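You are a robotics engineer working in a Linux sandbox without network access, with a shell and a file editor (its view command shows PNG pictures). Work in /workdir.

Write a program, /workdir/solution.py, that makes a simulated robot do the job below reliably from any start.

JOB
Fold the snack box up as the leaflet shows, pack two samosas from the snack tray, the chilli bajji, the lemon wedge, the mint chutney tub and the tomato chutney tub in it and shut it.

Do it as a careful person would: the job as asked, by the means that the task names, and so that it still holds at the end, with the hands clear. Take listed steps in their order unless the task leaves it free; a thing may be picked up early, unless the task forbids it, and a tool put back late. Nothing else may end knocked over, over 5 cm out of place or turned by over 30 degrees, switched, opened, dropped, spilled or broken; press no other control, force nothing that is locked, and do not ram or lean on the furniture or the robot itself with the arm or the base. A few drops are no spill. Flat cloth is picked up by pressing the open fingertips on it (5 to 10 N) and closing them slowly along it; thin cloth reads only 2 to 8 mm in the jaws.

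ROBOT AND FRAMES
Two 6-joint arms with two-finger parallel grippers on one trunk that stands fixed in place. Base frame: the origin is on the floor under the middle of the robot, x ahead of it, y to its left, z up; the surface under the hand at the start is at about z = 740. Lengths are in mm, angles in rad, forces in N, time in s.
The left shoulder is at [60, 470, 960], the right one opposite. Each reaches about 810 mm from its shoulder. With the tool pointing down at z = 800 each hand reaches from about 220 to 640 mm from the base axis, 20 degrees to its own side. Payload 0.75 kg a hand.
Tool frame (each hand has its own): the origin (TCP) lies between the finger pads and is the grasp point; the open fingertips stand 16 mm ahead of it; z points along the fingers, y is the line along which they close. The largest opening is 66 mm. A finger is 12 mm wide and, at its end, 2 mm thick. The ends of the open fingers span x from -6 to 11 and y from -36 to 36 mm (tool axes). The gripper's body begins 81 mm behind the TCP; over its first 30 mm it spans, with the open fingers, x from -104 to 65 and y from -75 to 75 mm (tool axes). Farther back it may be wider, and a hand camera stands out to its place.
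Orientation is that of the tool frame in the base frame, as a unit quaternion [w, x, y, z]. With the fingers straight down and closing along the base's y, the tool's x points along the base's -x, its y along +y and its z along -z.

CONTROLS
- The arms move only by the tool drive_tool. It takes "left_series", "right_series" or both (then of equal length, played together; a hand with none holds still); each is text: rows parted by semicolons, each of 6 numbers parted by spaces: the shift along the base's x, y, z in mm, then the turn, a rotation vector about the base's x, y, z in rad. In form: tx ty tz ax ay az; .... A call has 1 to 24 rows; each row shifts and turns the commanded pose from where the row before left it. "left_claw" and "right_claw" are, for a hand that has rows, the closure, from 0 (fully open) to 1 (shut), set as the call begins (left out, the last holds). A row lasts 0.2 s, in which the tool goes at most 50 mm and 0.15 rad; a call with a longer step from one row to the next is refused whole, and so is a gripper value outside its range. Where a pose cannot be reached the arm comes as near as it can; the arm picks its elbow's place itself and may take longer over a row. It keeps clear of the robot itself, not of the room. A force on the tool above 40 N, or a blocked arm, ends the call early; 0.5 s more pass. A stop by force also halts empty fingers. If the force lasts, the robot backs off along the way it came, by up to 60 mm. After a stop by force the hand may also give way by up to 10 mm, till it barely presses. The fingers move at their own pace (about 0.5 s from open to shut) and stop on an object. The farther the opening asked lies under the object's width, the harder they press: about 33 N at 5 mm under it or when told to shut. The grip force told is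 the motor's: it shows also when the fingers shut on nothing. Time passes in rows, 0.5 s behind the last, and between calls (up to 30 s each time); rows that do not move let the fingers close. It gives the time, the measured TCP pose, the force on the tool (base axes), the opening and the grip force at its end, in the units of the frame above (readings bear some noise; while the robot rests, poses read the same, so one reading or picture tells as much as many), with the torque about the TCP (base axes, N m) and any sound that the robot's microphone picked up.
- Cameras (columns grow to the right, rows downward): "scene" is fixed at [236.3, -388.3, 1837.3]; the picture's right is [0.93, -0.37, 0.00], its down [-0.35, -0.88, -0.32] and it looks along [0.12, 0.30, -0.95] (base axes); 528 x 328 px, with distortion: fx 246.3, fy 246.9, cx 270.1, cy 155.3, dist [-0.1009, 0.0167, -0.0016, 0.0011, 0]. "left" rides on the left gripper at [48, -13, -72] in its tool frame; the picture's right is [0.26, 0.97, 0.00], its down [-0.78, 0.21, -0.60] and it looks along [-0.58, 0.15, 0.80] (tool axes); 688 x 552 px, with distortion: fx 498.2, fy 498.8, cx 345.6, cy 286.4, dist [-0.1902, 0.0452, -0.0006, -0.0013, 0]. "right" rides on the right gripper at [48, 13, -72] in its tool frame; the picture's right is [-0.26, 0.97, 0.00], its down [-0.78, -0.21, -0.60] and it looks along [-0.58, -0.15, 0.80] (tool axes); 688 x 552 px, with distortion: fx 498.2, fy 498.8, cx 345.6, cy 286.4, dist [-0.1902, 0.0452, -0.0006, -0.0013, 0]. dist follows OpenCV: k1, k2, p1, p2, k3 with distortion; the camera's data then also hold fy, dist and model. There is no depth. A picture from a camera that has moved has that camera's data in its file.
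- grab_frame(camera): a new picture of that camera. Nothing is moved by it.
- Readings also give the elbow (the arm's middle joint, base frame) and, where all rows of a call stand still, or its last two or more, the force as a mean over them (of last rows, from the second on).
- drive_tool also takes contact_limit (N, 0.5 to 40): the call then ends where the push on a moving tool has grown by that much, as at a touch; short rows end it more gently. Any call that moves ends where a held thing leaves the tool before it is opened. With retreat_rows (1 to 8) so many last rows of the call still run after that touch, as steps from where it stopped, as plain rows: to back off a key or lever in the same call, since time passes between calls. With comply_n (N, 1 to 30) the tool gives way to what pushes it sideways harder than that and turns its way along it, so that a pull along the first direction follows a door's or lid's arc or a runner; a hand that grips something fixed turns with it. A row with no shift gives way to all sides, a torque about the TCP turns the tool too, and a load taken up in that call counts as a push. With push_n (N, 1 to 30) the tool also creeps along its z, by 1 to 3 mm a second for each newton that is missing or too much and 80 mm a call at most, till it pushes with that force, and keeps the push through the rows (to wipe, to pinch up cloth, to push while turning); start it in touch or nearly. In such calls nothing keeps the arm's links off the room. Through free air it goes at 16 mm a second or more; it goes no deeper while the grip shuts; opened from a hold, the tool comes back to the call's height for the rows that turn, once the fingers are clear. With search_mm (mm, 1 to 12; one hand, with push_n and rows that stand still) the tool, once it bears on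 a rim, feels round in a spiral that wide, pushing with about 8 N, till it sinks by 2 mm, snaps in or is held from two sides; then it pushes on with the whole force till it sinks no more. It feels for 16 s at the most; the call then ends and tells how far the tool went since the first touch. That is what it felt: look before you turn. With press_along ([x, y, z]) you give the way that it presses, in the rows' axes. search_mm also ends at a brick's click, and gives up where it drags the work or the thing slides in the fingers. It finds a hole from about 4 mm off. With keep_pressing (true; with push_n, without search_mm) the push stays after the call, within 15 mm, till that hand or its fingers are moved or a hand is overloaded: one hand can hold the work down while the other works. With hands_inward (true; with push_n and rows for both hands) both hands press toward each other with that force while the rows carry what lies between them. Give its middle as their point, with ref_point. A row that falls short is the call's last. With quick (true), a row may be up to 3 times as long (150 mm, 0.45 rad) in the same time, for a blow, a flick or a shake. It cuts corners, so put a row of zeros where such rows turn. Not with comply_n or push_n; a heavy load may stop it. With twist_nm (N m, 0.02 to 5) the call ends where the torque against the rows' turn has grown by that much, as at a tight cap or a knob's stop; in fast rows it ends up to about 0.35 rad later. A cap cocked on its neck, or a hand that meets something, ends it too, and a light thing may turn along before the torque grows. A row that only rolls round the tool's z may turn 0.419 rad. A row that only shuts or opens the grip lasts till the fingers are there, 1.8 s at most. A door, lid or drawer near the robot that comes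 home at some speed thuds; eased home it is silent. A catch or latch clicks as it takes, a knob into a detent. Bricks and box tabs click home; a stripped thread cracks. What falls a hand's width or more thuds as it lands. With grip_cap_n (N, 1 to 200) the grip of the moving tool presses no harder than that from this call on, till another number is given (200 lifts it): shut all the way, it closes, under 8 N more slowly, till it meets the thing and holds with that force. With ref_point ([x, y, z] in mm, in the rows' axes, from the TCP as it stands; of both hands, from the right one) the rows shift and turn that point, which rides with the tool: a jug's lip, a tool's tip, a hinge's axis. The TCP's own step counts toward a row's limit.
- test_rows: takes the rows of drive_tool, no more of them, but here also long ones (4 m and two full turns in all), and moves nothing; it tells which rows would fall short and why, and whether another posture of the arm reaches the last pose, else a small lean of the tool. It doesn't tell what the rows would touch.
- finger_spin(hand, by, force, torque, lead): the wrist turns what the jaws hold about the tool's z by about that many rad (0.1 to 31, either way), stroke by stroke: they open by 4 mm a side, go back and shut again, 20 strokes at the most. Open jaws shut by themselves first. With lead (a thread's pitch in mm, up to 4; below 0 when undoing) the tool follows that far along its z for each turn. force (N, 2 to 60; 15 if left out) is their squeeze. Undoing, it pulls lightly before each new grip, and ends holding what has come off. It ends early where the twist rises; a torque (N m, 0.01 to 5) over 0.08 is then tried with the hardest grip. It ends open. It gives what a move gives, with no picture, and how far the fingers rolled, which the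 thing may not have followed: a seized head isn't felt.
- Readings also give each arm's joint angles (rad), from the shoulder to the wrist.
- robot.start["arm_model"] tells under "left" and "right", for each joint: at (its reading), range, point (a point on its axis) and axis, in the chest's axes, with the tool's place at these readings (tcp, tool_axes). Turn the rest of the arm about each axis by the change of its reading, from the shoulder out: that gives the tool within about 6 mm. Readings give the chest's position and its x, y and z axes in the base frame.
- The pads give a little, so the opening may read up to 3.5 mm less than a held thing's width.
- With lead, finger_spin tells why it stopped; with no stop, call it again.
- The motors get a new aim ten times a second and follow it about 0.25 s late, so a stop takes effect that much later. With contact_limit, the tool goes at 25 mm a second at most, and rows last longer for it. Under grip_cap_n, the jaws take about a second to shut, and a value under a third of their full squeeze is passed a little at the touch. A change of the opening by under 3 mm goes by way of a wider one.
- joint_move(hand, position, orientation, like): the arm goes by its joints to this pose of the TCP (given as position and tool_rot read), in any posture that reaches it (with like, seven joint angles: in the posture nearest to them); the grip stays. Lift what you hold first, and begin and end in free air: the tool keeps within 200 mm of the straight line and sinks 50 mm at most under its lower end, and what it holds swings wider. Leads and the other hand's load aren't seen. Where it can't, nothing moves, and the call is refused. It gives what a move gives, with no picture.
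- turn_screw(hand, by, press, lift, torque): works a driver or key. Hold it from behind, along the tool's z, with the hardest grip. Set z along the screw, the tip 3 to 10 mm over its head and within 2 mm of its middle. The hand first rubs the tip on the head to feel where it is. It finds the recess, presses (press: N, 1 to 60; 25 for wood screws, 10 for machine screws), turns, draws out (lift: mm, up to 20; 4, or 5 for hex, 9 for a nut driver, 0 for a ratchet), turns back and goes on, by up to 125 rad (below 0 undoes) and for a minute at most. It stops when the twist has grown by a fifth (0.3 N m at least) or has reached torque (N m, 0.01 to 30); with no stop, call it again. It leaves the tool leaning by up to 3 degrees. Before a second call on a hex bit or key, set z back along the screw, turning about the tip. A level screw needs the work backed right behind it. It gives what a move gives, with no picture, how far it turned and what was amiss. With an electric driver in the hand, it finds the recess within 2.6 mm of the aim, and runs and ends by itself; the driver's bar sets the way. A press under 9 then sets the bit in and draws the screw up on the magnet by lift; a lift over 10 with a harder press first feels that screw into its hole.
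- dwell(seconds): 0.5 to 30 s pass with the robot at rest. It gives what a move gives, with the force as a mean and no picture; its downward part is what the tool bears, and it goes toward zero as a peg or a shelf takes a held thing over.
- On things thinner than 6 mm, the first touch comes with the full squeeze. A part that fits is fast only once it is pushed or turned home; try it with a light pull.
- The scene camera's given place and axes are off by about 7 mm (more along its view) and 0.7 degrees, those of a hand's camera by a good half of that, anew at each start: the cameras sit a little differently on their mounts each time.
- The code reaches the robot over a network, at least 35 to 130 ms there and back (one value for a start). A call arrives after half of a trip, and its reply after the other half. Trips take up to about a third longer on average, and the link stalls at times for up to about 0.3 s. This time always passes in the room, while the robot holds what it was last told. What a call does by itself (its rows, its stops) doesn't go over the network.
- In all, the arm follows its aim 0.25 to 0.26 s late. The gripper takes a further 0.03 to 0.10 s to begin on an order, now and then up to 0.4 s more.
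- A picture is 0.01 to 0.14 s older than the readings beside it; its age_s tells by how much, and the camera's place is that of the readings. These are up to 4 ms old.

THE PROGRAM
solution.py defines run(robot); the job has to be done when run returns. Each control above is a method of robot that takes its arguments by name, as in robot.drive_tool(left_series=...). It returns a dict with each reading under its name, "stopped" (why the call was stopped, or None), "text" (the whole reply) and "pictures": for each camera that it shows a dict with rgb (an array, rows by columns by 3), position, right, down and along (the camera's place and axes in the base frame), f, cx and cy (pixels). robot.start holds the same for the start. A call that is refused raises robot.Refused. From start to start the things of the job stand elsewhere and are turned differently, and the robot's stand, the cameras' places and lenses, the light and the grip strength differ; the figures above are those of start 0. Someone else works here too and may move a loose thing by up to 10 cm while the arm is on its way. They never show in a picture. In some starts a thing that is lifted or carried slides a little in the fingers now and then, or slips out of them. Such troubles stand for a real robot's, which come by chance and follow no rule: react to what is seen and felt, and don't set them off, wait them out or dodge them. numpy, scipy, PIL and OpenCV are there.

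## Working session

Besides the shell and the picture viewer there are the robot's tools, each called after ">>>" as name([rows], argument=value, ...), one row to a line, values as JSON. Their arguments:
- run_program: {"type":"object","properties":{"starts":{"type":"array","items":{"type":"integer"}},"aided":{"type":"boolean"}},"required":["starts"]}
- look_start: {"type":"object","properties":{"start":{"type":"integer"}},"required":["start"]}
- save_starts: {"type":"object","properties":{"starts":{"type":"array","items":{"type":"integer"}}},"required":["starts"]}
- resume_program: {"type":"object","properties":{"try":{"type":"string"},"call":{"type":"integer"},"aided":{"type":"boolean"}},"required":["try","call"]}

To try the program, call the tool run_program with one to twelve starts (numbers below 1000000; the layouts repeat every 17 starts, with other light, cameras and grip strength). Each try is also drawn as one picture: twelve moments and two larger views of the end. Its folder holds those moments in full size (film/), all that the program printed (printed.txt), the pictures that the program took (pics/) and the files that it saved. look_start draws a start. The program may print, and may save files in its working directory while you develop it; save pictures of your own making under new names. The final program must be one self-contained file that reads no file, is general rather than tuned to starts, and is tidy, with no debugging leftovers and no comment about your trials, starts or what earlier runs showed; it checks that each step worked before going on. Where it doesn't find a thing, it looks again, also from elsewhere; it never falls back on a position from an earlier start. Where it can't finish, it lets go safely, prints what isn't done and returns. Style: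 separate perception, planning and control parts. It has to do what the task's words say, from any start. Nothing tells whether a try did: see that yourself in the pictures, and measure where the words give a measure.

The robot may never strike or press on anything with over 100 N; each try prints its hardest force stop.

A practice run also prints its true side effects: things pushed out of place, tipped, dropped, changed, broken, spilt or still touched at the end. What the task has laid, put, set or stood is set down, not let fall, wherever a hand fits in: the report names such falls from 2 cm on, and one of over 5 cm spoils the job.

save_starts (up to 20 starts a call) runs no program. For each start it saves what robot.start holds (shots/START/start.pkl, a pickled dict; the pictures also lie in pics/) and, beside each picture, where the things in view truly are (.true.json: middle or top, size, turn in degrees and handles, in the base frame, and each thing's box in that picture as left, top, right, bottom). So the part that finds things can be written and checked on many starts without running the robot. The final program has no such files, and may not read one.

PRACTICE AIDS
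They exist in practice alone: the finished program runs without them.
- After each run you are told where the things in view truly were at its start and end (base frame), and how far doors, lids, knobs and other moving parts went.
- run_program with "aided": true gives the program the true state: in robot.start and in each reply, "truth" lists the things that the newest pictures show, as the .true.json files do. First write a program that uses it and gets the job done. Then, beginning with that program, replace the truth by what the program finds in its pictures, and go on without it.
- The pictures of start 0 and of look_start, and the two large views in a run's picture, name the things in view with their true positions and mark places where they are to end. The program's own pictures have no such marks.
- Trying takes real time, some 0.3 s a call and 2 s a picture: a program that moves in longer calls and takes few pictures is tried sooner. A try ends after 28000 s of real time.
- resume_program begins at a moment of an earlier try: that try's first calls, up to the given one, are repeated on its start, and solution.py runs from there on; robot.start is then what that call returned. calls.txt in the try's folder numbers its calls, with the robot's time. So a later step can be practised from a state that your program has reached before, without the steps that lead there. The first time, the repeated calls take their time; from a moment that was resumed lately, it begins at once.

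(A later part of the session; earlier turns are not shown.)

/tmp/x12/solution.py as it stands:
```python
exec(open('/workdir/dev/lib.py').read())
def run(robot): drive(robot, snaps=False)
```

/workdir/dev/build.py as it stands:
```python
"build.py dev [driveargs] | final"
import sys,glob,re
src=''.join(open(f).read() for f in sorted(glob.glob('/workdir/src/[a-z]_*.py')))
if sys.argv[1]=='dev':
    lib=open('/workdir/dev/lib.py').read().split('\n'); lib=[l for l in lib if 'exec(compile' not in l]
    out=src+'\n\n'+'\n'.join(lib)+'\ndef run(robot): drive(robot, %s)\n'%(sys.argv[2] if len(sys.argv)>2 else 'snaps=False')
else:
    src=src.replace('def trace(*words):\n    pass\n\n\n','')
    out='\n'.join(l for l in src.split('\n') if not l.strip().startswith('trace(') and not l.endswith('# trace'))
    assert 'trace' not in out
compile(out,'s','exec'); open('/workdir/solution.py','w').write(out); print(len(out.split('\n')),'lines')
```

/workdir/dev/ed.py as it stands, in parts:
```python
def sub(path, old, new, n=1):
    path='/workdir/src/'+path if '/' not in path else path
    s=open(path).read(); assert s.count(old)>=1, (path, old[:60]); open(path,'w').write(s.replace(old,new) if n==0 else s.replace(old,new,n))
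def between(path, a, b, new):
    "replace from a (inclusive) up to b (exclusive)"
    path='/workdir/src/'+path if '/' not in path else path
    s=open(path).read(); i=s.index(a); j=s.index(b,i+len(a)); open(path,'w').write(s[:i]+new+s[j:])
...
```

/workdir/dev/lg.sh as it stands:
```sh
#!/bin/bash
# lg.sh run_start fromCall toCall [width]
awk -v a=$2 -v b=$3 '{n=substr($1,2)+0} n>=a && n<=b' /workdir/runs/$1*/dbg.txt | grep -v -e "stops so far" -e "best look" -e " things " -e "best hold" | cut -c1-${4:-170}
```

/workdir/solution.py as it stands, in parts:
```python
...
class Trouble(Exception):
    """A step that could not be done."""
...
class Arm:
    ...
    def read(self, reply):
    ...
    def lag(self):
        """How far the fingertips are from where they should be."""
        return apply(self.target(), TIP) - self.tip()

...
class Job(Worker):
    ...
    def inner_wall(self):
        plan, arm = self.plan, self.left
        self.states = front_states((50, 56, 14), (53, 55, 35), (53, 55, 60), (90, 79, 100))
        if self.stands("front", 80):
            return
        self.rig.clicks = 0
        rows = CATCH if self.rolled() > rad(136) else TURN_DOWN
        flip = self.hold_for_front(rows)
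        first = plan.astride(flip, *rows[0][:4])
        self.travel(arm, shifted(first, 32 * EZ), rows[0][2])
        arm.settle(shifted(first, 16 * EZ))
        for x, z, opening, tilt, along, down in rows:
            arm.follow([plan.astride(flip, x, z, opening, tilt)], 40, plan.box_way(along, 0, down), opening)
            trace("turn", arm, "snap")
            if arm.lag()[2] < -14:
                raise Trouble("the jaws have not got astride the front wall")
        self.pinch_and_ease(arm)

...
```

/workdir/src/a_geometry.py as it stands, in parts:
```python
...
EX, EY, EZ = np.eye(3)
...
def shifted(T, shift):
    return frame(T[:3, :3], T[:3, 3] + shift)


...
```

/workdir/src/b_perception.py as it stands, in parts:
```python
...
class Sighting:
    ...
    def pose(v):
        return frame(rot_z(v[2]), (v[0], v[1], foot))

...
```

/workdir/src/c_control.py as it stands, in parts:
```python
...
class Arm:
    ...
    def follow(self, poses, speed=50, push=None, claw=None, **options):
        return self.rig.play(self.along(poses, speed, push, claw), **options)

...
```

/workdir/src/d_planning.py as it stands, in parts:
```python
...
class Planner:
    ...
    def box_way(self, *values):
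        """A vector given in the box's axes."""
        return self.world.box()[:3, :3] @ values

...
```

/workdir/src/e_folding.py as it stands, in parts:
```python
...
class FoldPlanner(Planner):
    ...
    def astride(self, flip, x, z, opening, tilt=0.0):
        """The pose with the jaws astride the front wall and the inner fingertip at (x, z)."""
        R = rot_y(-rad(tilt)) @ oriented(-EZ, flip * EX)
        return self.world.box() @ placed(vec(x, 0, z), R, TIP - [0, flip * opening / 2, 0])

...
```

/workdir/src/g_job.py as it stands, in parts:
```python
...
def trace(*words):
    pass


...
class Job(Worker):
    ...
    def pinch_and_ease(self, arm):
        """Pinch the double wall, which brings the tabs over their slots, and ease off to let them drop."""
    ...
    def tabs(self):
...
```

```bash
cd /workdir && bash dev/lg.sh 067_start30 172 260 150 | head -90; for r in 067_start41 067_start44 067_start36 067_start29 067_start45; do echo == $r; grep -e " turn l" runs/$r*/dbg.txt | cut -c1-110; done
```

```text
[172] ==== STEP 6 turn the inner wall down wall 925 cpu 17
[172] best reach the front wall room 35 cost 0.00
[174] hold r [-60.   2.   4.] lag [ 0.2 -1.6  0. ] ex [ -0.  -0. -20.] w 0.0 sq 21
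[176] look l 75/84 at 396 -1 89 err 2.2 2.4 0.1 inner=13 | 
[181] turn l [161.  -1.  76.] lag [ 0.8  1.  -1.3] ex [-1. -1. -2.] w 54.3 sq 0
[182] turn l [114.  -1.  74.] lag [-0.2  1.2 -0.7] ex [-1.  0. -2.] w 53.9 sq 0
[183] turn l [90. -1. 60.] lag [-3.5  1.  -0.4] ex [-2. -1. -4.] w 53.8 sq 0
[184] turn l [85. -1. 49.] lag [-2.   0.9  0.8] ex [-1. -1. -7.] w 52.7 sq 0
[185] turn l [85. -1. 41.] lag [-3.   1.2 -3.2] ex [ -0.  -1. -16.] w 50.1 sq 1
[186] turn l [83. -1. 38.] lag [  1.3   1.1 -11.2] ex [ -1.  -3. -21.] w 44.3 sq 0
[187] turn l [81. -2. 35.] lag [  5.4   1.5 -14.4] ex [  2.  -2. -20.] w 36.3 sq 0
[187] TROUBLE the jaws have not got astride the front wall
[202] look l 165/170 at 397 -2 89 err 0.4 2.2 0.0 f=52 top=65 inner=21 | inner=35
[202] look r 140/152 at 397 -2 89 err 0.4 2.2 0.0  | 
[202] best reach the front wall room 32 cost 0.00
[204] hold r [-60.   0.   4.] lag [ 0.2 -0.1  0.2] ex [  0.   0. -18.] w 0.0 sq 21
[206] look l 78/88 at 397 -1 89 err 0.4 2.4 0.0  | 
[211] turn l [113.   1.  47.] lag [-0.5 -1.1 -0.4] ex [-1. -1. -1.] w 56.2 sq 0
[212] turn l [78. -2. 50.] lag [-2.4  1.6 -3.7] ex [-8. -3. -6.] w 57.8 sq 13
[213] turn l [81. -3. 40.] lag [-4.6  3.1 -0.9] ex [-7. -1. -6.] w 49.3 sq 17
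[214] turn l [81. -4. 34.] lag [-1.9  3.6 -3.4] ex [ -3.  -1. -10.] w 45.4 sq 22
[215] turn l [80. -4. 31.] lag [  2.7   3.9 -10.4] ex [  1.  -1. -16.] w 41.8 sq 25
[216] turn l [80. -4. 30.] lag [  7.9   4.  -12.9] ex [  5.   0. -15.] w 41.5 sq 24
[218] doubled l [78. -4. 31.] lag [  2.    0.2 -13.3] ex [ -4.  -4. -13.] w 41.6 sq 24
[220]    ! stopped in row 1 (left hand): the held thing left the tool; the commanded pose is now the measured one
[223] doubled l [ 84. -10.  19.] lag [-6.6  6.  -1.3] ex [-3. -0. -2.] w 16.0 sq 4
[224]    ! stopped in row 5 (left hand): the held thing left the tool; the commanded pose is now the measured one
[228] doubled l [87. -9. 13.] lag [-2.7 -1.4  3.9] ex [-1. -1. -3.] w 11.0 sq 5
[229]    ! stopped in row 1 (left hand): the held thing left the tool; the commanded pose is now the measured one
[233] doubled l [88. -7. 13.] lag [-0.4 -2.2  4.1] ex [-1. -1. -3.] w 10.5 sq 24
[235] eased l [87. -7. 13.] lag [0.1 0.1 4.6] ex [ 2.  2. -7.] w 10.7 sq 17
[237] eased l [87. -7. 13.] lag [ 0.1 -0.1  4.7] ex [ 1.  1. -8.] w 10.7 sq 14
[239] eased l [87. -7. 13.] lag [ 0.1 -0.1  4.7] ex [ 1.  1. -8.] w 11.0 sq 8
[241] eased l [88. -6. 12.] lag [-0.2 -0.6  5.3] ex [ 2.  1. -7.] w 11.2 sq 3
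[243] eased l [88. -6. 12.] lag [-0.1 -0.6  5.3] ex [ 2.  2. -6.] w 11.0 sq 9
[245] eased l [87. -6. 12.] lag [ 0.2 -0.6  5. ] ex [ 2.  2. -7.] w 13.2 sq 2
[248] doubled l [84. -5. 19.] lag [ 2.1 -0.1 -1.5] ex [ 0. -0. -1.] w 20.4 sq 1
[250] doubled l [85. -6. 21.] lag [-1.2  1.4 -3.1] ex [-2. -1. -4.] w 14.3 sq 4
[252]    ! stopped in row 1 (left hand): the held thing left the tool; the commanded pose is now the measured one
[255] doubled l [88. -5. 12.] lag [-2.6 -0.4  5.6] ex [-0.  0. -1.] w 11.3 sq 4
[257] doubled l [89. -3. 13.] lag [-1.4 -2.5  4.5] ex [ 1.  1. -0.] w 11.3 sq 4
[259] eased l [89. -3. 12.] lag [ 0.2 -0.3  5.6] ex [ 2.  2. -6.] w 10.5 sq 15
== 067_start41
[224] turn l [162.  -0.  75.] lag [-0.5  0.   0.2] ex [-1. -0. -0.] w 54.0 sq 0
[225] turn l [113.   0.  72.] lag [ 1.  -0.4  1.5] ex [-1. -0. -0.] w 53.9 sq 0
[226] turn l [89.  1. 58.] lag [-2.1 -0.6  1.5] ex [-0.  0. -2.] w 53.8 sq 0
[227] turn l [84.  0. 49.] lag [-1.  -0.4  0.8] ex [ 0. -0. -6.] w 51.4 sq 0
[228] turn l [85.  0. 40.] lag [-3.3 -0.4 -1.6] ex [ -1.  -2. -15.] w 50.0 sq 0
[229] turn l [84.  0. 36.] lag [ 0.3 -0.3 -8.9] ex [ -1.  -3. -20.] w 43.9 sq 0
[230] turn l [88.  1. 19.] lag [-2.2 -0.8  1.9] ex [ 4.  1. -6.] w 36.5 sq 1
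[231] turn l [87.  1. 18.] lag [ 1.4 -0.6 -0.6] ex [ 3. -0. -7.] w 28.0 sq 1
== 067_start44
[150] turn l [162.  -0.  76.] lag [-0.2  0.2 -0.5] ex [-1. -1. -2.] w 54.2 sq 0
[151] turn l [114.  -0.  73.] lag [ 0.5  0.1 -0.2] ex [-2. -1. -2.] w 54.0 sq 0
[152] turn l [90. -0. 59.] lag [-2.6  0.   1.1] ex [-0.  0. -2.] w 53.9 sq 0
[153] turn l [85. -0. 51.] lag [-1.7  0.1 -0.6] ex [ 0. -0. -7.] w 51.4 sq 0
[154] turn l [86.  0. 40.] lag [-4.3 -0.3 -2.4] ex [ -0.  -1. -15.] w 49.8 sq 0
[155] turn l [84.  0. 36.] lag [-0.3 -0.  -9.3] ex [ -0.  -3. -21.] w 44.0 sq 0
[156] turn l [89.  2. 18.] lag [-3.4 -1.5  2.5] ex [ 3.  0. -5.] w 35.8 sq 1
[157] turn l [87.  2. 18.] lag [ 1.9 -1.8 -0.7] ex [ 3. -1. -6.] w 28.7 sq 1
== 067_start36
[167] turn l [162.   1.  75.] lag [ 0.2 -0.6 -0.1] ex [1. 1. 1.] w 53.9 sq 0
[168] turn l [114.   1.  72.] lag [ 0.2 -1.2  0.5] ex [-1. -0. -0.] w 53.9 sq 0
[169] turn l [90.  1. 58.] lag [-2.9 -0.9  2. ] ex [-1. -0. -2.] w 53.8 sq 0
[170] turn l [86.  1. 50.] lag [-2.6 -0.7  0.3] ex [ 1.  0. -6.] w 52.5 sq 0
[171] turn l [88.  1. 35.] lag [-6.  -0.8  3. ] ex [  1.  -0. -10.] w 50.4 sq 0
[172] turn l [89.  1. 23.] lag [-4.6 -1.   3.6] ex [ 2. -0. -7.] w 45.0 sq 1
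[173] turn l [89.  2. 18.] lag [-3.  -1.8  2.6] ex [ 4.  1. -4.] w 36.4 sq 1
[174] turn l [87.  2. 17.] lag [ 1.4 -1.7  0. ] ex [ 4.  1. -5.] w 28.8 sq 1
== 067_start29
[193] turn l [162.  -0.  75.] lag [0.1 0.1 0.1] ex [ 0. -0.  0.] w 54.1 sq 0
[194] turn l [113.   1.  72.] lag [ 0.9 -0.6  1. ] ex [-1.  0. -0.] w 54.0 sq 0
[195] turn l [88.  0. 58.] lag [-1.5 -0.3  2.1] ex [ 1.  1. -0.] w 53.7 sq 0
[196] turn l [84.  0. 49.] lag [-1.2 -0.3  0.9] ex [ 0. -0. -6.] w 52.5 sq 0
[197] turn l [87.  0. 33.] lag [-5.3 -0.5  5.4] ex [ 2.  1. -7.] w 49.8 sq 1
[198] turn l [88.  0. 23.] lag [-3.9 -0.5  3.9] ex [ 3.  1. -7.] w 44.8 sq 2
[199] turn l [87.  0. 18.] lag [-1.4 -0.4  2.6] ex [ 3.  0. -5.] w 35.9 sq 1
[200] turn l [86.  0. 18.] lag [ 3.1 -0.4 -1. ] ex [ 4.  0. -6.] w 28.5 sq 2
== 067_start45
[165] turn l [162.   0.  75.] lag [ 0.1 -0.1  0.3] ex [1. 0. 1.] w 53.6 sq 0
[166] turn l [112.   1.  72.] lag [ 2.  -1.5  0.9] ex [1. 1. 1.] w 53.3 sq 0
[167] turn l [89.  1. 58.] lag [-1.8 -1.   1.6] ex [2. 2. 0.] w 53.5 sq 0
[168] turn l [85.  1. 48.] lag [-1.8 -0.6  1.6] ex [ 1.  1. -4.] w 52.0 sq 0
[169] turn l [86.  1. 35.] lag [-4.2 -0.6  2.6] ex [ 3.  1. -8.] w 50.2 sq 1
[170] turn l [89.  1. 23.] lag [-5.1 -1.3  4.5] ex [ 2. -0. -7.] w 44.9 sq 1
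[171] turn l [88.  1. 19.] lag [-1.7 -0.9  2.2] ex [ 3.  0. -6.] w 36.5 sq 2
[172] turn l [87.  1. 18.] lag [ 2.3 -1.  -0.7] ex [ 5.  1. -5.] w 28.8 sq 1
```

```bash
cd /workdir && sed -n 175,403p src/a_geometry.py | grep -n -A75 "the box"
```

```text
74:# ---- the box -------------------------------------------------------------------------
75-# Box frame: origin on the table under the middle of the floor panel, x toward the front
76-# (the double wall), z up.  A name ending in + or - is the panel on that side in y.
77-
78-CARD = 2.9
79-HALF = 96.6                     # from the middle of the floor to its creases
80-WALL = 48.2
81-
82-
83-class Panel:
84-    """A flat piece of the blank; its outline begins and ends at its crease."""
85-
86-    def __init__(self, parent, outline, creased=()):
87-        self.parent = parent
88-        self.outline = np.array(outline, float)
89-        self.creased = creased          # outline segments that carry another panel
90-        a, b = self.outline[0], self.outline[-1]
91-        self.pivot = np.r_[(a + b) / 2, CARD / 2]
92-        along = np.r_[unit(b - a), 0]
93-        out = np.cross(EZ, along)
94-        self.out = out * np.sign(out[:2] @ (self.outline.mean(0) - a))
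95-        self.axis = np.cross(self.out, EZ)
96-
97-
98-def _both_halves(half):
99-    return list(half) + [(x, -y) for x, y in reversed(half)]
100-
101-
102-def _blank():
103-    panels = {
104-        "floor": Panel(None, _both_halves([(-HALF, HALF), (HALF, HALF)]), (0, 1, 2)),
105-        "front": Panel("floor", _both_halves([(HALF, HALF), (144.6, HALF)]), (1,)),
106-        "top": Panel("front", _both_halves([(144.6, 94), (151.5, 94)]), (1,)),
107-        "inner": Panel("top", _both_halves([(151.5, 94), (195.4, 91.1), (195.4, 69),
108-                                            (198.3, 67.5), (198.3, 36.5), (195.4, 35)])),
109-        "back": Panel("floor", _both_halves([(-HALF, HALF), (-144.8, HALF)]), (1,)),
110-        "lid": Panel("back", _both_halves([(-144.8, 92.1), (-327.9, 92.1)]), (0, 1, 2)),
111-        "flap": Panel("lid", _both_halves([(-327.9, 87), (-366.9, 75.4)])),
112-    }
113-    for sign, s in (("+", 1), ("-", -1)):
114-        def mirrored(points):
115-            return [(x, s * y) for x, y in points]
116-        panels["side" + sign] = Panel("floor", mirrored(
117-            [(93.3, HALF), (93.3, 144.9), (-93.3, 144.9), (-93.3, HALF)]), (0, 2))
118-        panels["front ear" + sign] = Panel("side" + sign, mirrored(
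119-            [(93.3, 98.5), (151.2, 98.5), (151.2, 133), (131.3, 142.9), (93.3, 142.9)]))
120-        panels["back ear" + sign] = Panel("side" + sign, mirrored(
121-            [(-93.3, 99), (-150.3, 99), (-150.3, 132.8), (-130, 142.9), (-93.3, 142.9)]))
122-        panels["wing" + sign] = Panel("lid", mirrored(
123-            [(-151.5, 92.1), (-153.2, 98.2), (-158.8, 107.3), (-168, 116), (-180, 123.6),
124-             (-195.3, 132), (-305.7, 132), (-321.1, 92.1)]))
125-    return panels
126-
127-
128-PANELS = _blank()
129-CREASES = [name for name in PANELS if name != "floor"]
130-SLOTS = [np.array([(85.7, 34 * s), (90.2, 34 * s), (90.2, 70 * s), (85.7, 70 * s)])
131-         for s in (1, -1)]
132-
133-
134-def panel_frames(base, angles):
135:    """For each panel, the transform from its flat place in the box frame to where it is."""
136-    frames = {"floor": base}
137-    for name in CREASES:
138-        panel = PANELS[name]
139-        frames[name] = frames[panel.parent] @ turned_about(panel.pivot,
140-                                                           panel.axis * angles.get(name, 0.0))
141-    return frames
142-
143-
144-def side_wall(sign):
145-    return "side+" if sign > 0 else "side-"
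146-
147-
148-def lineage(name):
149-    return [] if name == "floor" else [name] + lineage(PANELS[name].parent)
150-
151-
152-def inside_polygon(points, polygon):
153-    a, b = polygon, np.roll(polygon, -1, 0)
154-    x, y = points[:, :1], points[:, 1:2]
155-    rise = np.where(b[:, 1] == a[:, 1], 1e-9, b[:, 1] - a[:, 1])
156-    cross = a[:, 0] + (y - a[:, 1]) * (b[:, 0] - a[:, 0]) / rise
157-    return (((a[:, 1] > y) != (b[:, 1] > y)) & (x < cross)).sum(1) % 2 == 1
158-
159-
160-def ray_hits(frames, origin, directions):
161-    """Distances, in units of each direction, to every panel (inf where it is missed)."""
162-    hits = np.full((len(frames), len(directions)), np.inf)
163-    for i, (name, T) in enumerate(frames.items()):
164-        start = apply(inverse(T), origin)
165-        d = directions @ T[:3, :3]
166-        face = CARD if start[2] > CARD / 2 else 0.0
167-        t = (face - start[2]) / np.where(abs(d[:, 2]) < 1e-9, 1e-9, d[:, 2])
168-        ok = (t > 0) & inside_polygon(start[:2] + d[:, :2] * t[:, None], PANELS[name].outline)
169-        hits[i, ok] = t[ok]
170-    return hits
171-
172-
173-# ---- the things to pack --------------------------------------------------------------
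174-# A thing's frame has its origin under its middle; the jaws close on it along y.
175-
176-def _ring(radius, z, count=24):
177-    turn = np.arange(count) * 2 * np.pi / count
178-    return np.c_[radius * np.cos(turn), radius * np.sin(turn), np.full(count, z)]
179-
180-
181-BALL = np.vstack([_ring(np.cos(a), np.sin(a), 16) for a in rad([-90, -60, -30, 0, 30, 60, 90])])
182-
183-
184-class Kind:
185-    """A convex shape, with where and how it is gripped."""
186-
187-    def __init__(self, parts, ways, width, grip, low):
188-        points = np.vstack(parts)
189-        hull = ConvexHull(points)
190-        self.points = points[hull.vertices]
191-        shares = vec(*[(a, b, 8 - a - b) for a in range(9) for b in range(9 - a)]) / 8
192-        skin = (shares @ points[hull.simplices]).reshape(-1, 3)
193-        self.skin = skin[np.unique(skin // 8, axis=0, return_index=True)[1]]
194-        self.ways = ways                # in how many turns it looks the same (0: in all)
195-        self.width = width              # between the jaws
196-        self.grip = vec(0, *grip)       # the point midway between the jaws' contacts
197-        self.low = low                  # how far above its foot the fingers end
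198-
199-
200-SAMOSA, BAJJI, LEMON = "samosa", "chilli bajji", "lemon wedge"
201-MINT, TOMATO = "mint chutney tub", "tomato chutney tub"
202-TUB = Kind([_ring(21, 0), _ring(25, 25), _ring(25, 31)], 0, 50.0, (0, 22), 8.0)
203-KINDS = {
204-    SAMOSA: Kind([4.5 * BALL + corner for corner in
205-                  [*_ring(28, 4.5, 3) @ rot_z(np.pi / 2).T, vec(0, 0, 32.5)]], 3, 51.0, (7, 4.5), 0.0),
206-    BAJJI: Kind([BALL * [r, r, 0.9 * r] + [x, 0, 12.5] for x, r in
207-                 ((-37, 7), (-22, 12), (0, 14), (22, 12), (37, 7))], 2, 28.0, (0, 12), 2.5),
208-    LEMON: Kind([BALL[(BALL[:, 1:] > -1e-6).all(1)] * [28, 23, 23] - [0, 11.5, 0]], 1, 23.0, (0, 5), 0.0),
209-    MINT: TUB,
210-    TOMATO: TUB,
```

```bash
cd /workdir && cat dev/ed.py && cp solution.py dev/fallback_067.py && python - <<'E'
exec(open('dev/ed.py').read())
sub(G,'''            if arm.lag()[2] < -14:
                raise Trouble("the jaws have not got astride the front wall")''','''            if arm.lag()[2] < -24:
                raise Trouble("the jaws have not got astride the front wall")''')
E
python dev/build.py dev "resume=('067_start30',6), last=6, snaps=True, halt=True"
```

```text
def sub(path, old, new, n=1):
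    path='/workdir/src/'+path if '/' not in path else path
    s=open(path).read(); assert s.count(old)>=1, (path, old[:60]); open(path,'w').write(s.replace(old,new) if n==0 else s.replace(old,new,n))
def between(path, a, b, new):
    "replace from a (inclusive) up to b (exclusive)"
    path='/workdir/src/'+path if '/' not in path else path
    s=open(path).read(); i=s.index(a); j=s.index(b,i+len(a)); open(path,'w').write(s[:i]+new+s[j:])
A,B,C,D,F,P,G=(n+'.py' for n in ('a_geometry','b_perception','c_control','d_planning','e_folding','f_packing','g_job'))
2970 lines
```

>>> resume_program(try="067_start30", call=172, aided=true)

```text
start 30: the program ran to its end; ended at 535 s after 56 calls; force stops 0; side effects: none; picture: runs/068_start30/film.png
truly, at the start (base frame, mm): snack box middle [438.0, -32.0, 741.0], turned 169.0 degrees; samosa middle [488.0, 349.0, 762.0], turned 163.0 degrees; snack box inside top [437.0, -34.0, 743.0], turned 169.0 degrees; samosa middle [555.0, 342.0, 762.0], turned 103.0 degrees; chilli bajji middle [405.0, 290.0, 756.0], turned -167.0 degrees; lemon wedge middle [387.0, 345.0, 755.0], turned -157.0 degrees; mint chutney tub middle [566.0, -440.0, 755.0], turned -9.0 degrees; tomato chutney tub middle [422.0, -486.0, 755.0], turned 140.0 degrees; snack box right front ear middle [343.0, 111.0, 741.0], turned to -0.0 degrees (shut 90.0, open 0.0); snack box inner wall middle [471.0, 139.0, 741.0], turned to 0.0 degrees (shut 90.0, open 0.0); snack box wall top middle [466.0, 113.0, 741.0], turned to -0.0 degrees (shut 90.0, open 0.0); snack box front wall middle [461.0, 86.0, 741.0], turned to -0.0 degrees (shut 90.0, open 0.0); snack tray middle [462.0, 334.0, 746.0], turned 103.0 degrees; snack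 box right back ear middle [297.0, -128.0, 741.0], turned to 0.0 degrees (shut 90.0, open 0.0); snack box right side middle [319.0, -10.0, 741.0], turned to 0.0 degrees (shut 90.0, open 0.0); snack box back wall middle [415.0, -151.0, 741.0], turned to -0.0 degrees (shut 90.0, open 0.0)
truly, at the end (base frame, mm): snack box middle [403.0, -3.0, 741.0], turned 178.0 degrees; samosa middle [488.0, 349.0, 762.0], turned 163.0 degrees; snack box inside top [403.0, -4.0, 743.0], turned 178.0 degrees; samosa middle [555.0, 342.0, 762.0], turned 103.0 degrees; lemon wedge middle [387.0, 345.0, 755.0], turned -157.0 degrees; mint chutney tub middle [566.0, -440.0, 755.0], turned -9.0 degrees; tomato chutney tub middle [422.0, -486.0, 755.0], turned 140.0 degrees; snack box lid flap middle [392.0, -350.0, 742.0], turned to 0.1 degrees (shut 90.0, open 0.0); snack tray middle [462.0, 334.0, 746.0], turned 103.0 degrees; snack box right lid wing middle [285.0, -238.0, 742.0], turned to 0.1 degrees (shut 90.0, open 0.0); snack box lid middle [396.0, -239.0, 742.0], turned to -0.1 degrees (shut 90.0, open 0.0); snack box left lid wing middle [506.0, -245.0, 742.0], turned to 1.1 degrees (shut 90.0, open 0.0); snack box right back ear middle [300.0, -120.0, 765.0], turned to -4.2 degrees (shut 90.0, open 0.0); snack box wall top middle [406.0, 91.0, 790.0], turned to 79.3 degrees (shut 90.0, open 0.0); snack box back wall middle [399.0, -123.0, 742.0], turned to 0.0 degrees (shut 90.0, open 0.0); snack box front wall middle [406.0, 94.0, 766.0], turned to 89.5 degrees (shut 90.0, open 0.0)
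truly, parts that move: snack box right front ear turns from 90 (shut) to 0 (open) degrees: -0 at the start, -4.4 to 150.1 on the way, 89.6 at the end; snack box inner wall turns from 90 (shut) to 0 (open) degrees: 0 at the start, 0 to 110.4 on the way, 99.7 at the end; snack box wall top turns from 90 (shut) to 0 (open) degrees: -0 at the start, -0 to 97.8 on the way, 79.3 at the end; snack box front wall turns from 90 (shut) to 0 (open) degrees: -0 at the start, -0 to 90.6 on the way, 89.5 at the end; snack box right back ear turns from 90 (shut) to 0 (open) degrees: 0 at the start, -16.6 to 0 on the way, -4.2 at the end; snack box right side turns from 90 (shut) to 0 (open) degrees: 0 at the start, 0 to 142.1 on the way, 88.8 at the end; snack box back wall turns from 90 (shut) to 0 (open) degrees: -0 at the start, -0.1 to 10.3 on the way, 0 at the end; snack box lid flap turns from 90 (shut) to 0 (open) degrees: 0 at the start, 0 to 0.1 on the way, 0.1 at the end
```

```bash
cd /workdir; bash dev/lg.sh 068_start30 172 260 150 | head -60; ls runs/068_start30/*.jpg
```

```text
[172] ==== STEP 6 turn the inner wall down wall 0 cpu 1
[172] best reach the front wall room 35 cost 0.00
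[174] hold r [-60.   1.   4.] lag [-0.4 -1.4 -0.2] ex [ -0.   0. -19.] w 0.2 sq 21
[176] look l 77/88 at 396 -1 89 err 2.3 2.4 0.1 f=55 top=57 inner=13 side+=83 fear+=91 bear+=-4 side-=80 fear-=93 | inner=17 top=56 Rbear=-4 Rside=85 
[181] turn l [162.  -0.  77.] lag [-0.1  0.3 -1.6] ex [-0. -0. -1.] w 53.8 sq 0
[182] snap | Rfear=89
[183] turn l [115.  -1.  74.] lag [-1.   1.1 -0.7] ex [-1.  1. -1.] w 53.9 sq 0
[184] snap | top=61 f=61 Lfear=88
[185] turn l [91. -1. 61.] lag [-4.   0.9 -0.5] ex [-1.  0. -3.] w 53.7 sq 0
[186] snap | inner=19 top=72 f=78 Lfear=95
[187] turn l [86. -1. 50.] lag [-2.7  1.1  0. ] ex [-0. -0. -6.] w 51.5 sq 0
[188] snap | top=80 inner=25 f=81 Rfear=92 Lfear=99 Rside=88
[189] turn l [87. -1. 41.] lag [-4.5  1.2 -2.9] ex [ -0.  -1. -15.] w 50.2 sq 0
[190] snap | top=78 inner=42 Rfear=90 Lfear=95 Rside=90
[191] turn l [84. -1. 38.] lag [ -0.5   1.3 -10.9] ex [  0.  -2. -20.] w 44.6 sq 1
[192] snap | top=71 inner=54 f=83
[193] turn l [81. -1. 36.] lag [  4.6   1.2 -14.8] ex [  3.  -1. -19.] w 35.5 sq 0
[194] snap | top=62 inner=71 f=85 Rside=88
[195] turn l [89.  0. 20.] lag [-0.5 -0.4 -2.3] ex [ 3.  0. -7.] w 28.3 sq 1
[196] snap | inner=83 f=89 top=83 Lfear=90
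[198] doubled l [85.  1. 23.] lag [ 4.6 -0.1 -5.2] ex [ 1.  0. -3.] w 20.3 sq 10
[199]    ! stopped in row 1 (left hand): the held thing left the tool; the commanded pose is now the measured one
[200]    ! stopped (left hand): the held thing left the tool; the commanded pose is now the measured one
[202]    ! stopped (left hand): the held thing left the tool; the commanded pose is now the measured one
[207] doubled l [89. -1. 19.] lag [-4.5  1.4 -1.6] ex [-3. -1. -3.] w 19.4 sq 22
[209] doubled l [92. -1. 20.] lag [-2.4  0.2 -2.1] ex [-2. -2. -8.] w 14.1 sq 22
[211] doubled l [94. -1. 19.] lag [-2.1 -0.  -1.9] ex [-2. -2. -8.] w 10.6 sq 24
[213] eased l [94. -1. 19.] lag [ 0.2  0.1 -1.7] ex [  0.   0. -13.] w 10.9 sq 16
[215] eased l [94. -1. 19.] lag [ 0.2  0.1 -1.5] ex [  1.   0. -12.] w 11.0 sq 14
[217] eased l [93. -1. 18.] lag [ 0.2  0.2 -0.9] ex [  1.   1. -11.] w 11.2 sq 9
[218]    ! heard: click, click
[219] eased l [94. -1. 15.] lag [-0.2 -0.5  2.8] ex [ 2.  2. -7.] w 11.7 sq 5
[224] look l 79/89 at 396 -1 89 err -1.8 4.2 1.1 f=85 top=90 inner=90 side+=89 side-=86 fear-=90 | top=79 Lside=89 inner=100
[228] ==== END wall 182 cpu 3
runs/068_start30/176.jpg
runs/068_start30/182.jpg
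runs/068_start30/184.jpg
runs/068_start30/186.jpg
runs/068_start30/188.jpg
runs/068_start30/190.jpg
runs/068_start30/192.jpg
runs/068_start30/194.jpg
runs/068_start30/196.jpg
runs/068_start30/224.jpg
```

```bash
cd /workdir && python - <<'E'
exec(open('dev/ed.py').read())
between(G,'''        for x, z, opening, tilt, along, down in rows:
            arm.follow([plan.astride(flip, x, z, opening, tilt)], 40''','''    def tabs(self):''','''        for stroke in (rows, rows[-3:], rows[-3:]):     # ears that prop the wall up spring back when eased
            for x, z, opening, tilt, along, down in stroke:
                arm.follow([plan.astride(flip, x, z, opening, tilt)], 40, plan.box_way(along, 0, down), opening)
                trace("turn", arm, "snap")
                if arm.lag()[2] < -24:
                    raise Trouble("the jaws have not got astride the front wall")
            if arm.lag()[2] > -10:
                break
            arm.follow([shifted(arm.pose(), 8 * EZ)], 30, claw=arm.opening + 6)
        self.pinch_and_ease(arm)

''')
E
bash dev/lg.sh 067_start34 288 420 170 | head -70; for r in 41 36 29; do echo == $r; awk '/STEP 9/,/STEP 10/' runs/067_start$r*/dbg.txt | grep -v -e best -e "stops so" | cut -c1-170; done
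```

```text
[288] ==== STEP 9 fold the back wall up wall 1447 cpu 22
[290] look r 112/126 at 380 10 89 err -0.7 4.8 0.7  | 
[291] best get under the blank's end room 20 cost 0.10
[291] best take hold of the box room 26 cost 0.29
[293] look r 54/54 at 380 10 89 err -0.9 5.2 0.7  | 
[297] pinch l [-11.  97.  21.] lag [0.8 0.1 0.3] ex [1. 0. 1.] w 1.7 sq 33
[299] under r [-332.   19.   25.] lag [-0.   0.7 -0.3] ex [ 1. -2. -2.] w 65.6 sq 0
[300] hold l [  2. 101.   7.] lag [-11.7  -5.3  14.9] ex [ 1.  1. -4.] w 1.7 sq 33
[303] lifted r [ -3.  23. 262.] lag [-4.2 -2.7  0.1] ex [-1.  1.  1.] w 65.4 sq 0
[313] look r 156/167 at 383 4 89 err -1.1 3.9 0.8 b=9 lid=12 | flap=1 lid=15 b=7
[314] TROUBLE the back stands at only 9 degrees
[321] look l 117/151 at 383 6 89 err 1.2 4.0 0.9 b=4 lid=19 bear+=85 | 
[321] look r 127/133 at 383 6 89 err 1.2 4.0 0.9  | 
[323] look r 72/93 at 383 6 89 err 1.4 4.1 0.9 flap=-3 bear-=85 | 
[324] best get under the blank's end room 20 cost 0.10
[324] best take hold of the box room 26 cost 0.29
[326] look r 27/32 at 378 0 90 err -4.8 8.7 1.3 lid=17 flap=0 | 
[330] pinch l [-4. 93. 21.] lag [ 0.8 -0.7  0.6] ex [2. 0. 1.] w 1.8 sq 33
[332] under r [-332.   19.   25.] lag [0.4 0.7 0.1] ex [0. 0. 0.] w 65.4 sq 0
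[333] hold l [ 4. 96. 10.] lag [-7.  -4.4 11. ] ex [ 2.  1. -6.] w 1.8 sq 33
[336] lifted r [ -4.  22. 262.] lag [-3.3 -2.5 -0.1] ex [-1.  1.  1.] w 65.4 sq 0
[346] look r 157/167 at 384 0 89 err -0.5 4.1 1.0 b=6 lid=11 side-=88 | b=5
[347] TROUBLE the back stands at only 6 degrees
[354] look l 121/152 at 384 2 89 err 1.6 4.3 1.0 b=3 lid=18 | 
[354] look r 128/132 at 384 2 89 err 1.6 4.3 1.0  | 
[356] look r 75/96 at 384 3 89 err 1.8 4.4 1.0  | 
[357] best get under the blank's end room 20 cost 0.10
[357] best take hold of the box room 26 cost 0.29
[359] look r 34/36 at 380 -2 90 err -2.7 8.4 1.3  | 
[363] pinch l [-5. 93. 21.] lag [ 0.  -0.1  0.3] ex [-0. -0. -0.] w 1.9 sq 33
[365] under r [-332.   20.   25.] lag [ 0.6  0.2 -0.1] ex [ 1. -1. -1.] w 65.4 sq 0
[366] hold l [ 1. 95. 14.] lag [-6.  -2.9  7.4] ex [ 1.  1. -9.] w 1.9 sq 33
[369] lifted r [ -5.  23. 262.] lag [-3.  -2.7 -0.2] ex [0. 0. 1.] w 65.4 sq 0
[379] look r 156/165 at 385 -2 89 err -0.6 4.4 0.2 inner=88 b=5 lid=11 | b=3
[380] TROUBLE the back stands at only 5 degrees
[387] look l 125/154 at 385 1 89 err 1.9 4.3 0.2 b=1 lid=17 fear-=92 | 
[387] look r 129/132 at 385 1 89 err 1.9 4.3 0.2  | 
[389] look r 77/100 at 385 1 89 err 2.0 4.3 0.2  | 
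[390] best get under the blank's end room 20 cost 0.10
[390] best take hold of the box room 26 cost 0.29
[392] look r 31/36 at 384 0 89 err 1.3 4.6 0.2 flap=-5 | 
[396] pinch l [-9. 97. 21.] lag [-0.4 -0.1  0.9] ex [2. 1. 3.] w 1.7 sq 32
[398] under r [-332.   19.   25.] lag [ 0.5  0.6 -0. ] ex [ 1. -2. -1.] w 65.4 sq 0
[399] hold l [-6. 98. 16.] lag [-3.3 -2.5  4.9] ex [  1.   0. -11.] w 1.7 sq 33
[402] lifted r [ -5.  25. 261.] lag [-2.8 -4.5  0.3] ex [-0.  0.  1.] w 65.4 sq 0
[412] look r 154/160 at 385 -4 89 err -0.5 5.1 1.1 b=3 lid=11 | lid=13 b=1
[413] TROUBLE the back stands at only 3 degrees
[413] GAVE UP the back stands at only 3 degrees
== 41
[333] ==== STEP 9 fold the back wall up wall 1560 cpu 33
[335] look r 115/124 at 378 22 90 err -1.2 -1.1 0.5 lid=-2 | 
[338] look r 57/57 at 378 22 90 err -1.0 -1.1 0.5  | 
[342] pinch l [-10.  97.  20.] lag [-0.5  0.2  1.3] ex [2. 1. 3.] w 2.1 sq 27
[344] under r [-332.   20.   25.] lag [ 0.  -0.4  0.1] ex [ 1. -1. -1.] w 66.1 sq 0
[345] hold l [ -2. 100.  14.] lag [-8.3 -3.9  7.8] ex [ -2.  -1. -11.] w 1.9 sq 26
[348] lifted r [ -5.  22. 261.] lag [-2.2 -1.6  0.9] ex [0. 1. 1.] w 66.1 sq 0
[358] look r 151/170 at 381 21 92 err -0.6 -2.9 0.0 b=28 lid=15 | flap=1 lid=16 b=27
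[359] ==== STEP 10 fold the lid's wings and flap in wall 1675 cpu 35
== 36
[260] ==== STEP 9 fold the back wall up wall 1374 cpu 19
[262] look r 121/123 at 387 19 86 err -2.7 1.2 -0.3  | 
[265] look r 55/55 at 387 19 86 err -2.6 1.3 -0.2  | 
[269] pinch l [-12.  97.  21.] lag [1.8 0.7 0. ] ex [2. 1. 2.] w 2.1 sq 25
[271] under r [-333.   21.   25.] lag [ 1.  -0.8  0.1] ex [ 0.  0. -0.] w 66.0 sq 0
[272] hold l [-9. 97. 21.] lag [-0.8 -1.4  0.4] ex [  0.  -0. -14.] w 2.1 sq 25
[275] lifted r [ -7.  22. 262.] lag [-1.1 -2.5 -0.7] ex [-1.  1.  0.] w 66.0 sq 0
[285] look r 142/148 at 388 19 86 err -3.1 0.2 -0.2 b=36 lid=9 | flap=1 lid=10 b=35
[286] ==== STEP 10 fold the lid's wings and flap in wall 1525 cpu 21
== 29
[288] ==== STEP 9 fold the back wall up wall 1464 cpu 21
[290] look r 90/92 at 384 -12 89 err -1.9 -0.4 -0.3 lid=-2 | 
[293] look r 55/55 at 384 -12 89 err -1.8 -0.4 -0.3  | 
[297] pinch l [-11.  99.  21.] lag [ 0.9 -1.4  0.2] ex [2. 1. 2.] w 2.2 sq 27
[299] under r [-331.   18.   26.] lag [-0.3  1.9 -0.7] ex [-0.  1.  0.] w 65.7 sq 0
[300] hold l [-9. 98. 21.] lag [-1.1 -1.6  0.3] ex [  1.   0. -14.] w 2.1 sq 28
[303] lifted r [ -5.  22. 262.] lag [-2.2 -2.1 -0.7] ex [ 1.  0. -1.] w 65.7 sq 0
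[313] look r 162/170 at 386 -14 89 err -1.3 0.2 -0.2 b=38 lid=2 | flap=1 lid=3 b=37 Rside=91
[314] ==== STEP 10 fold the lid's wings and flap in wall 1599 cpu 23
```

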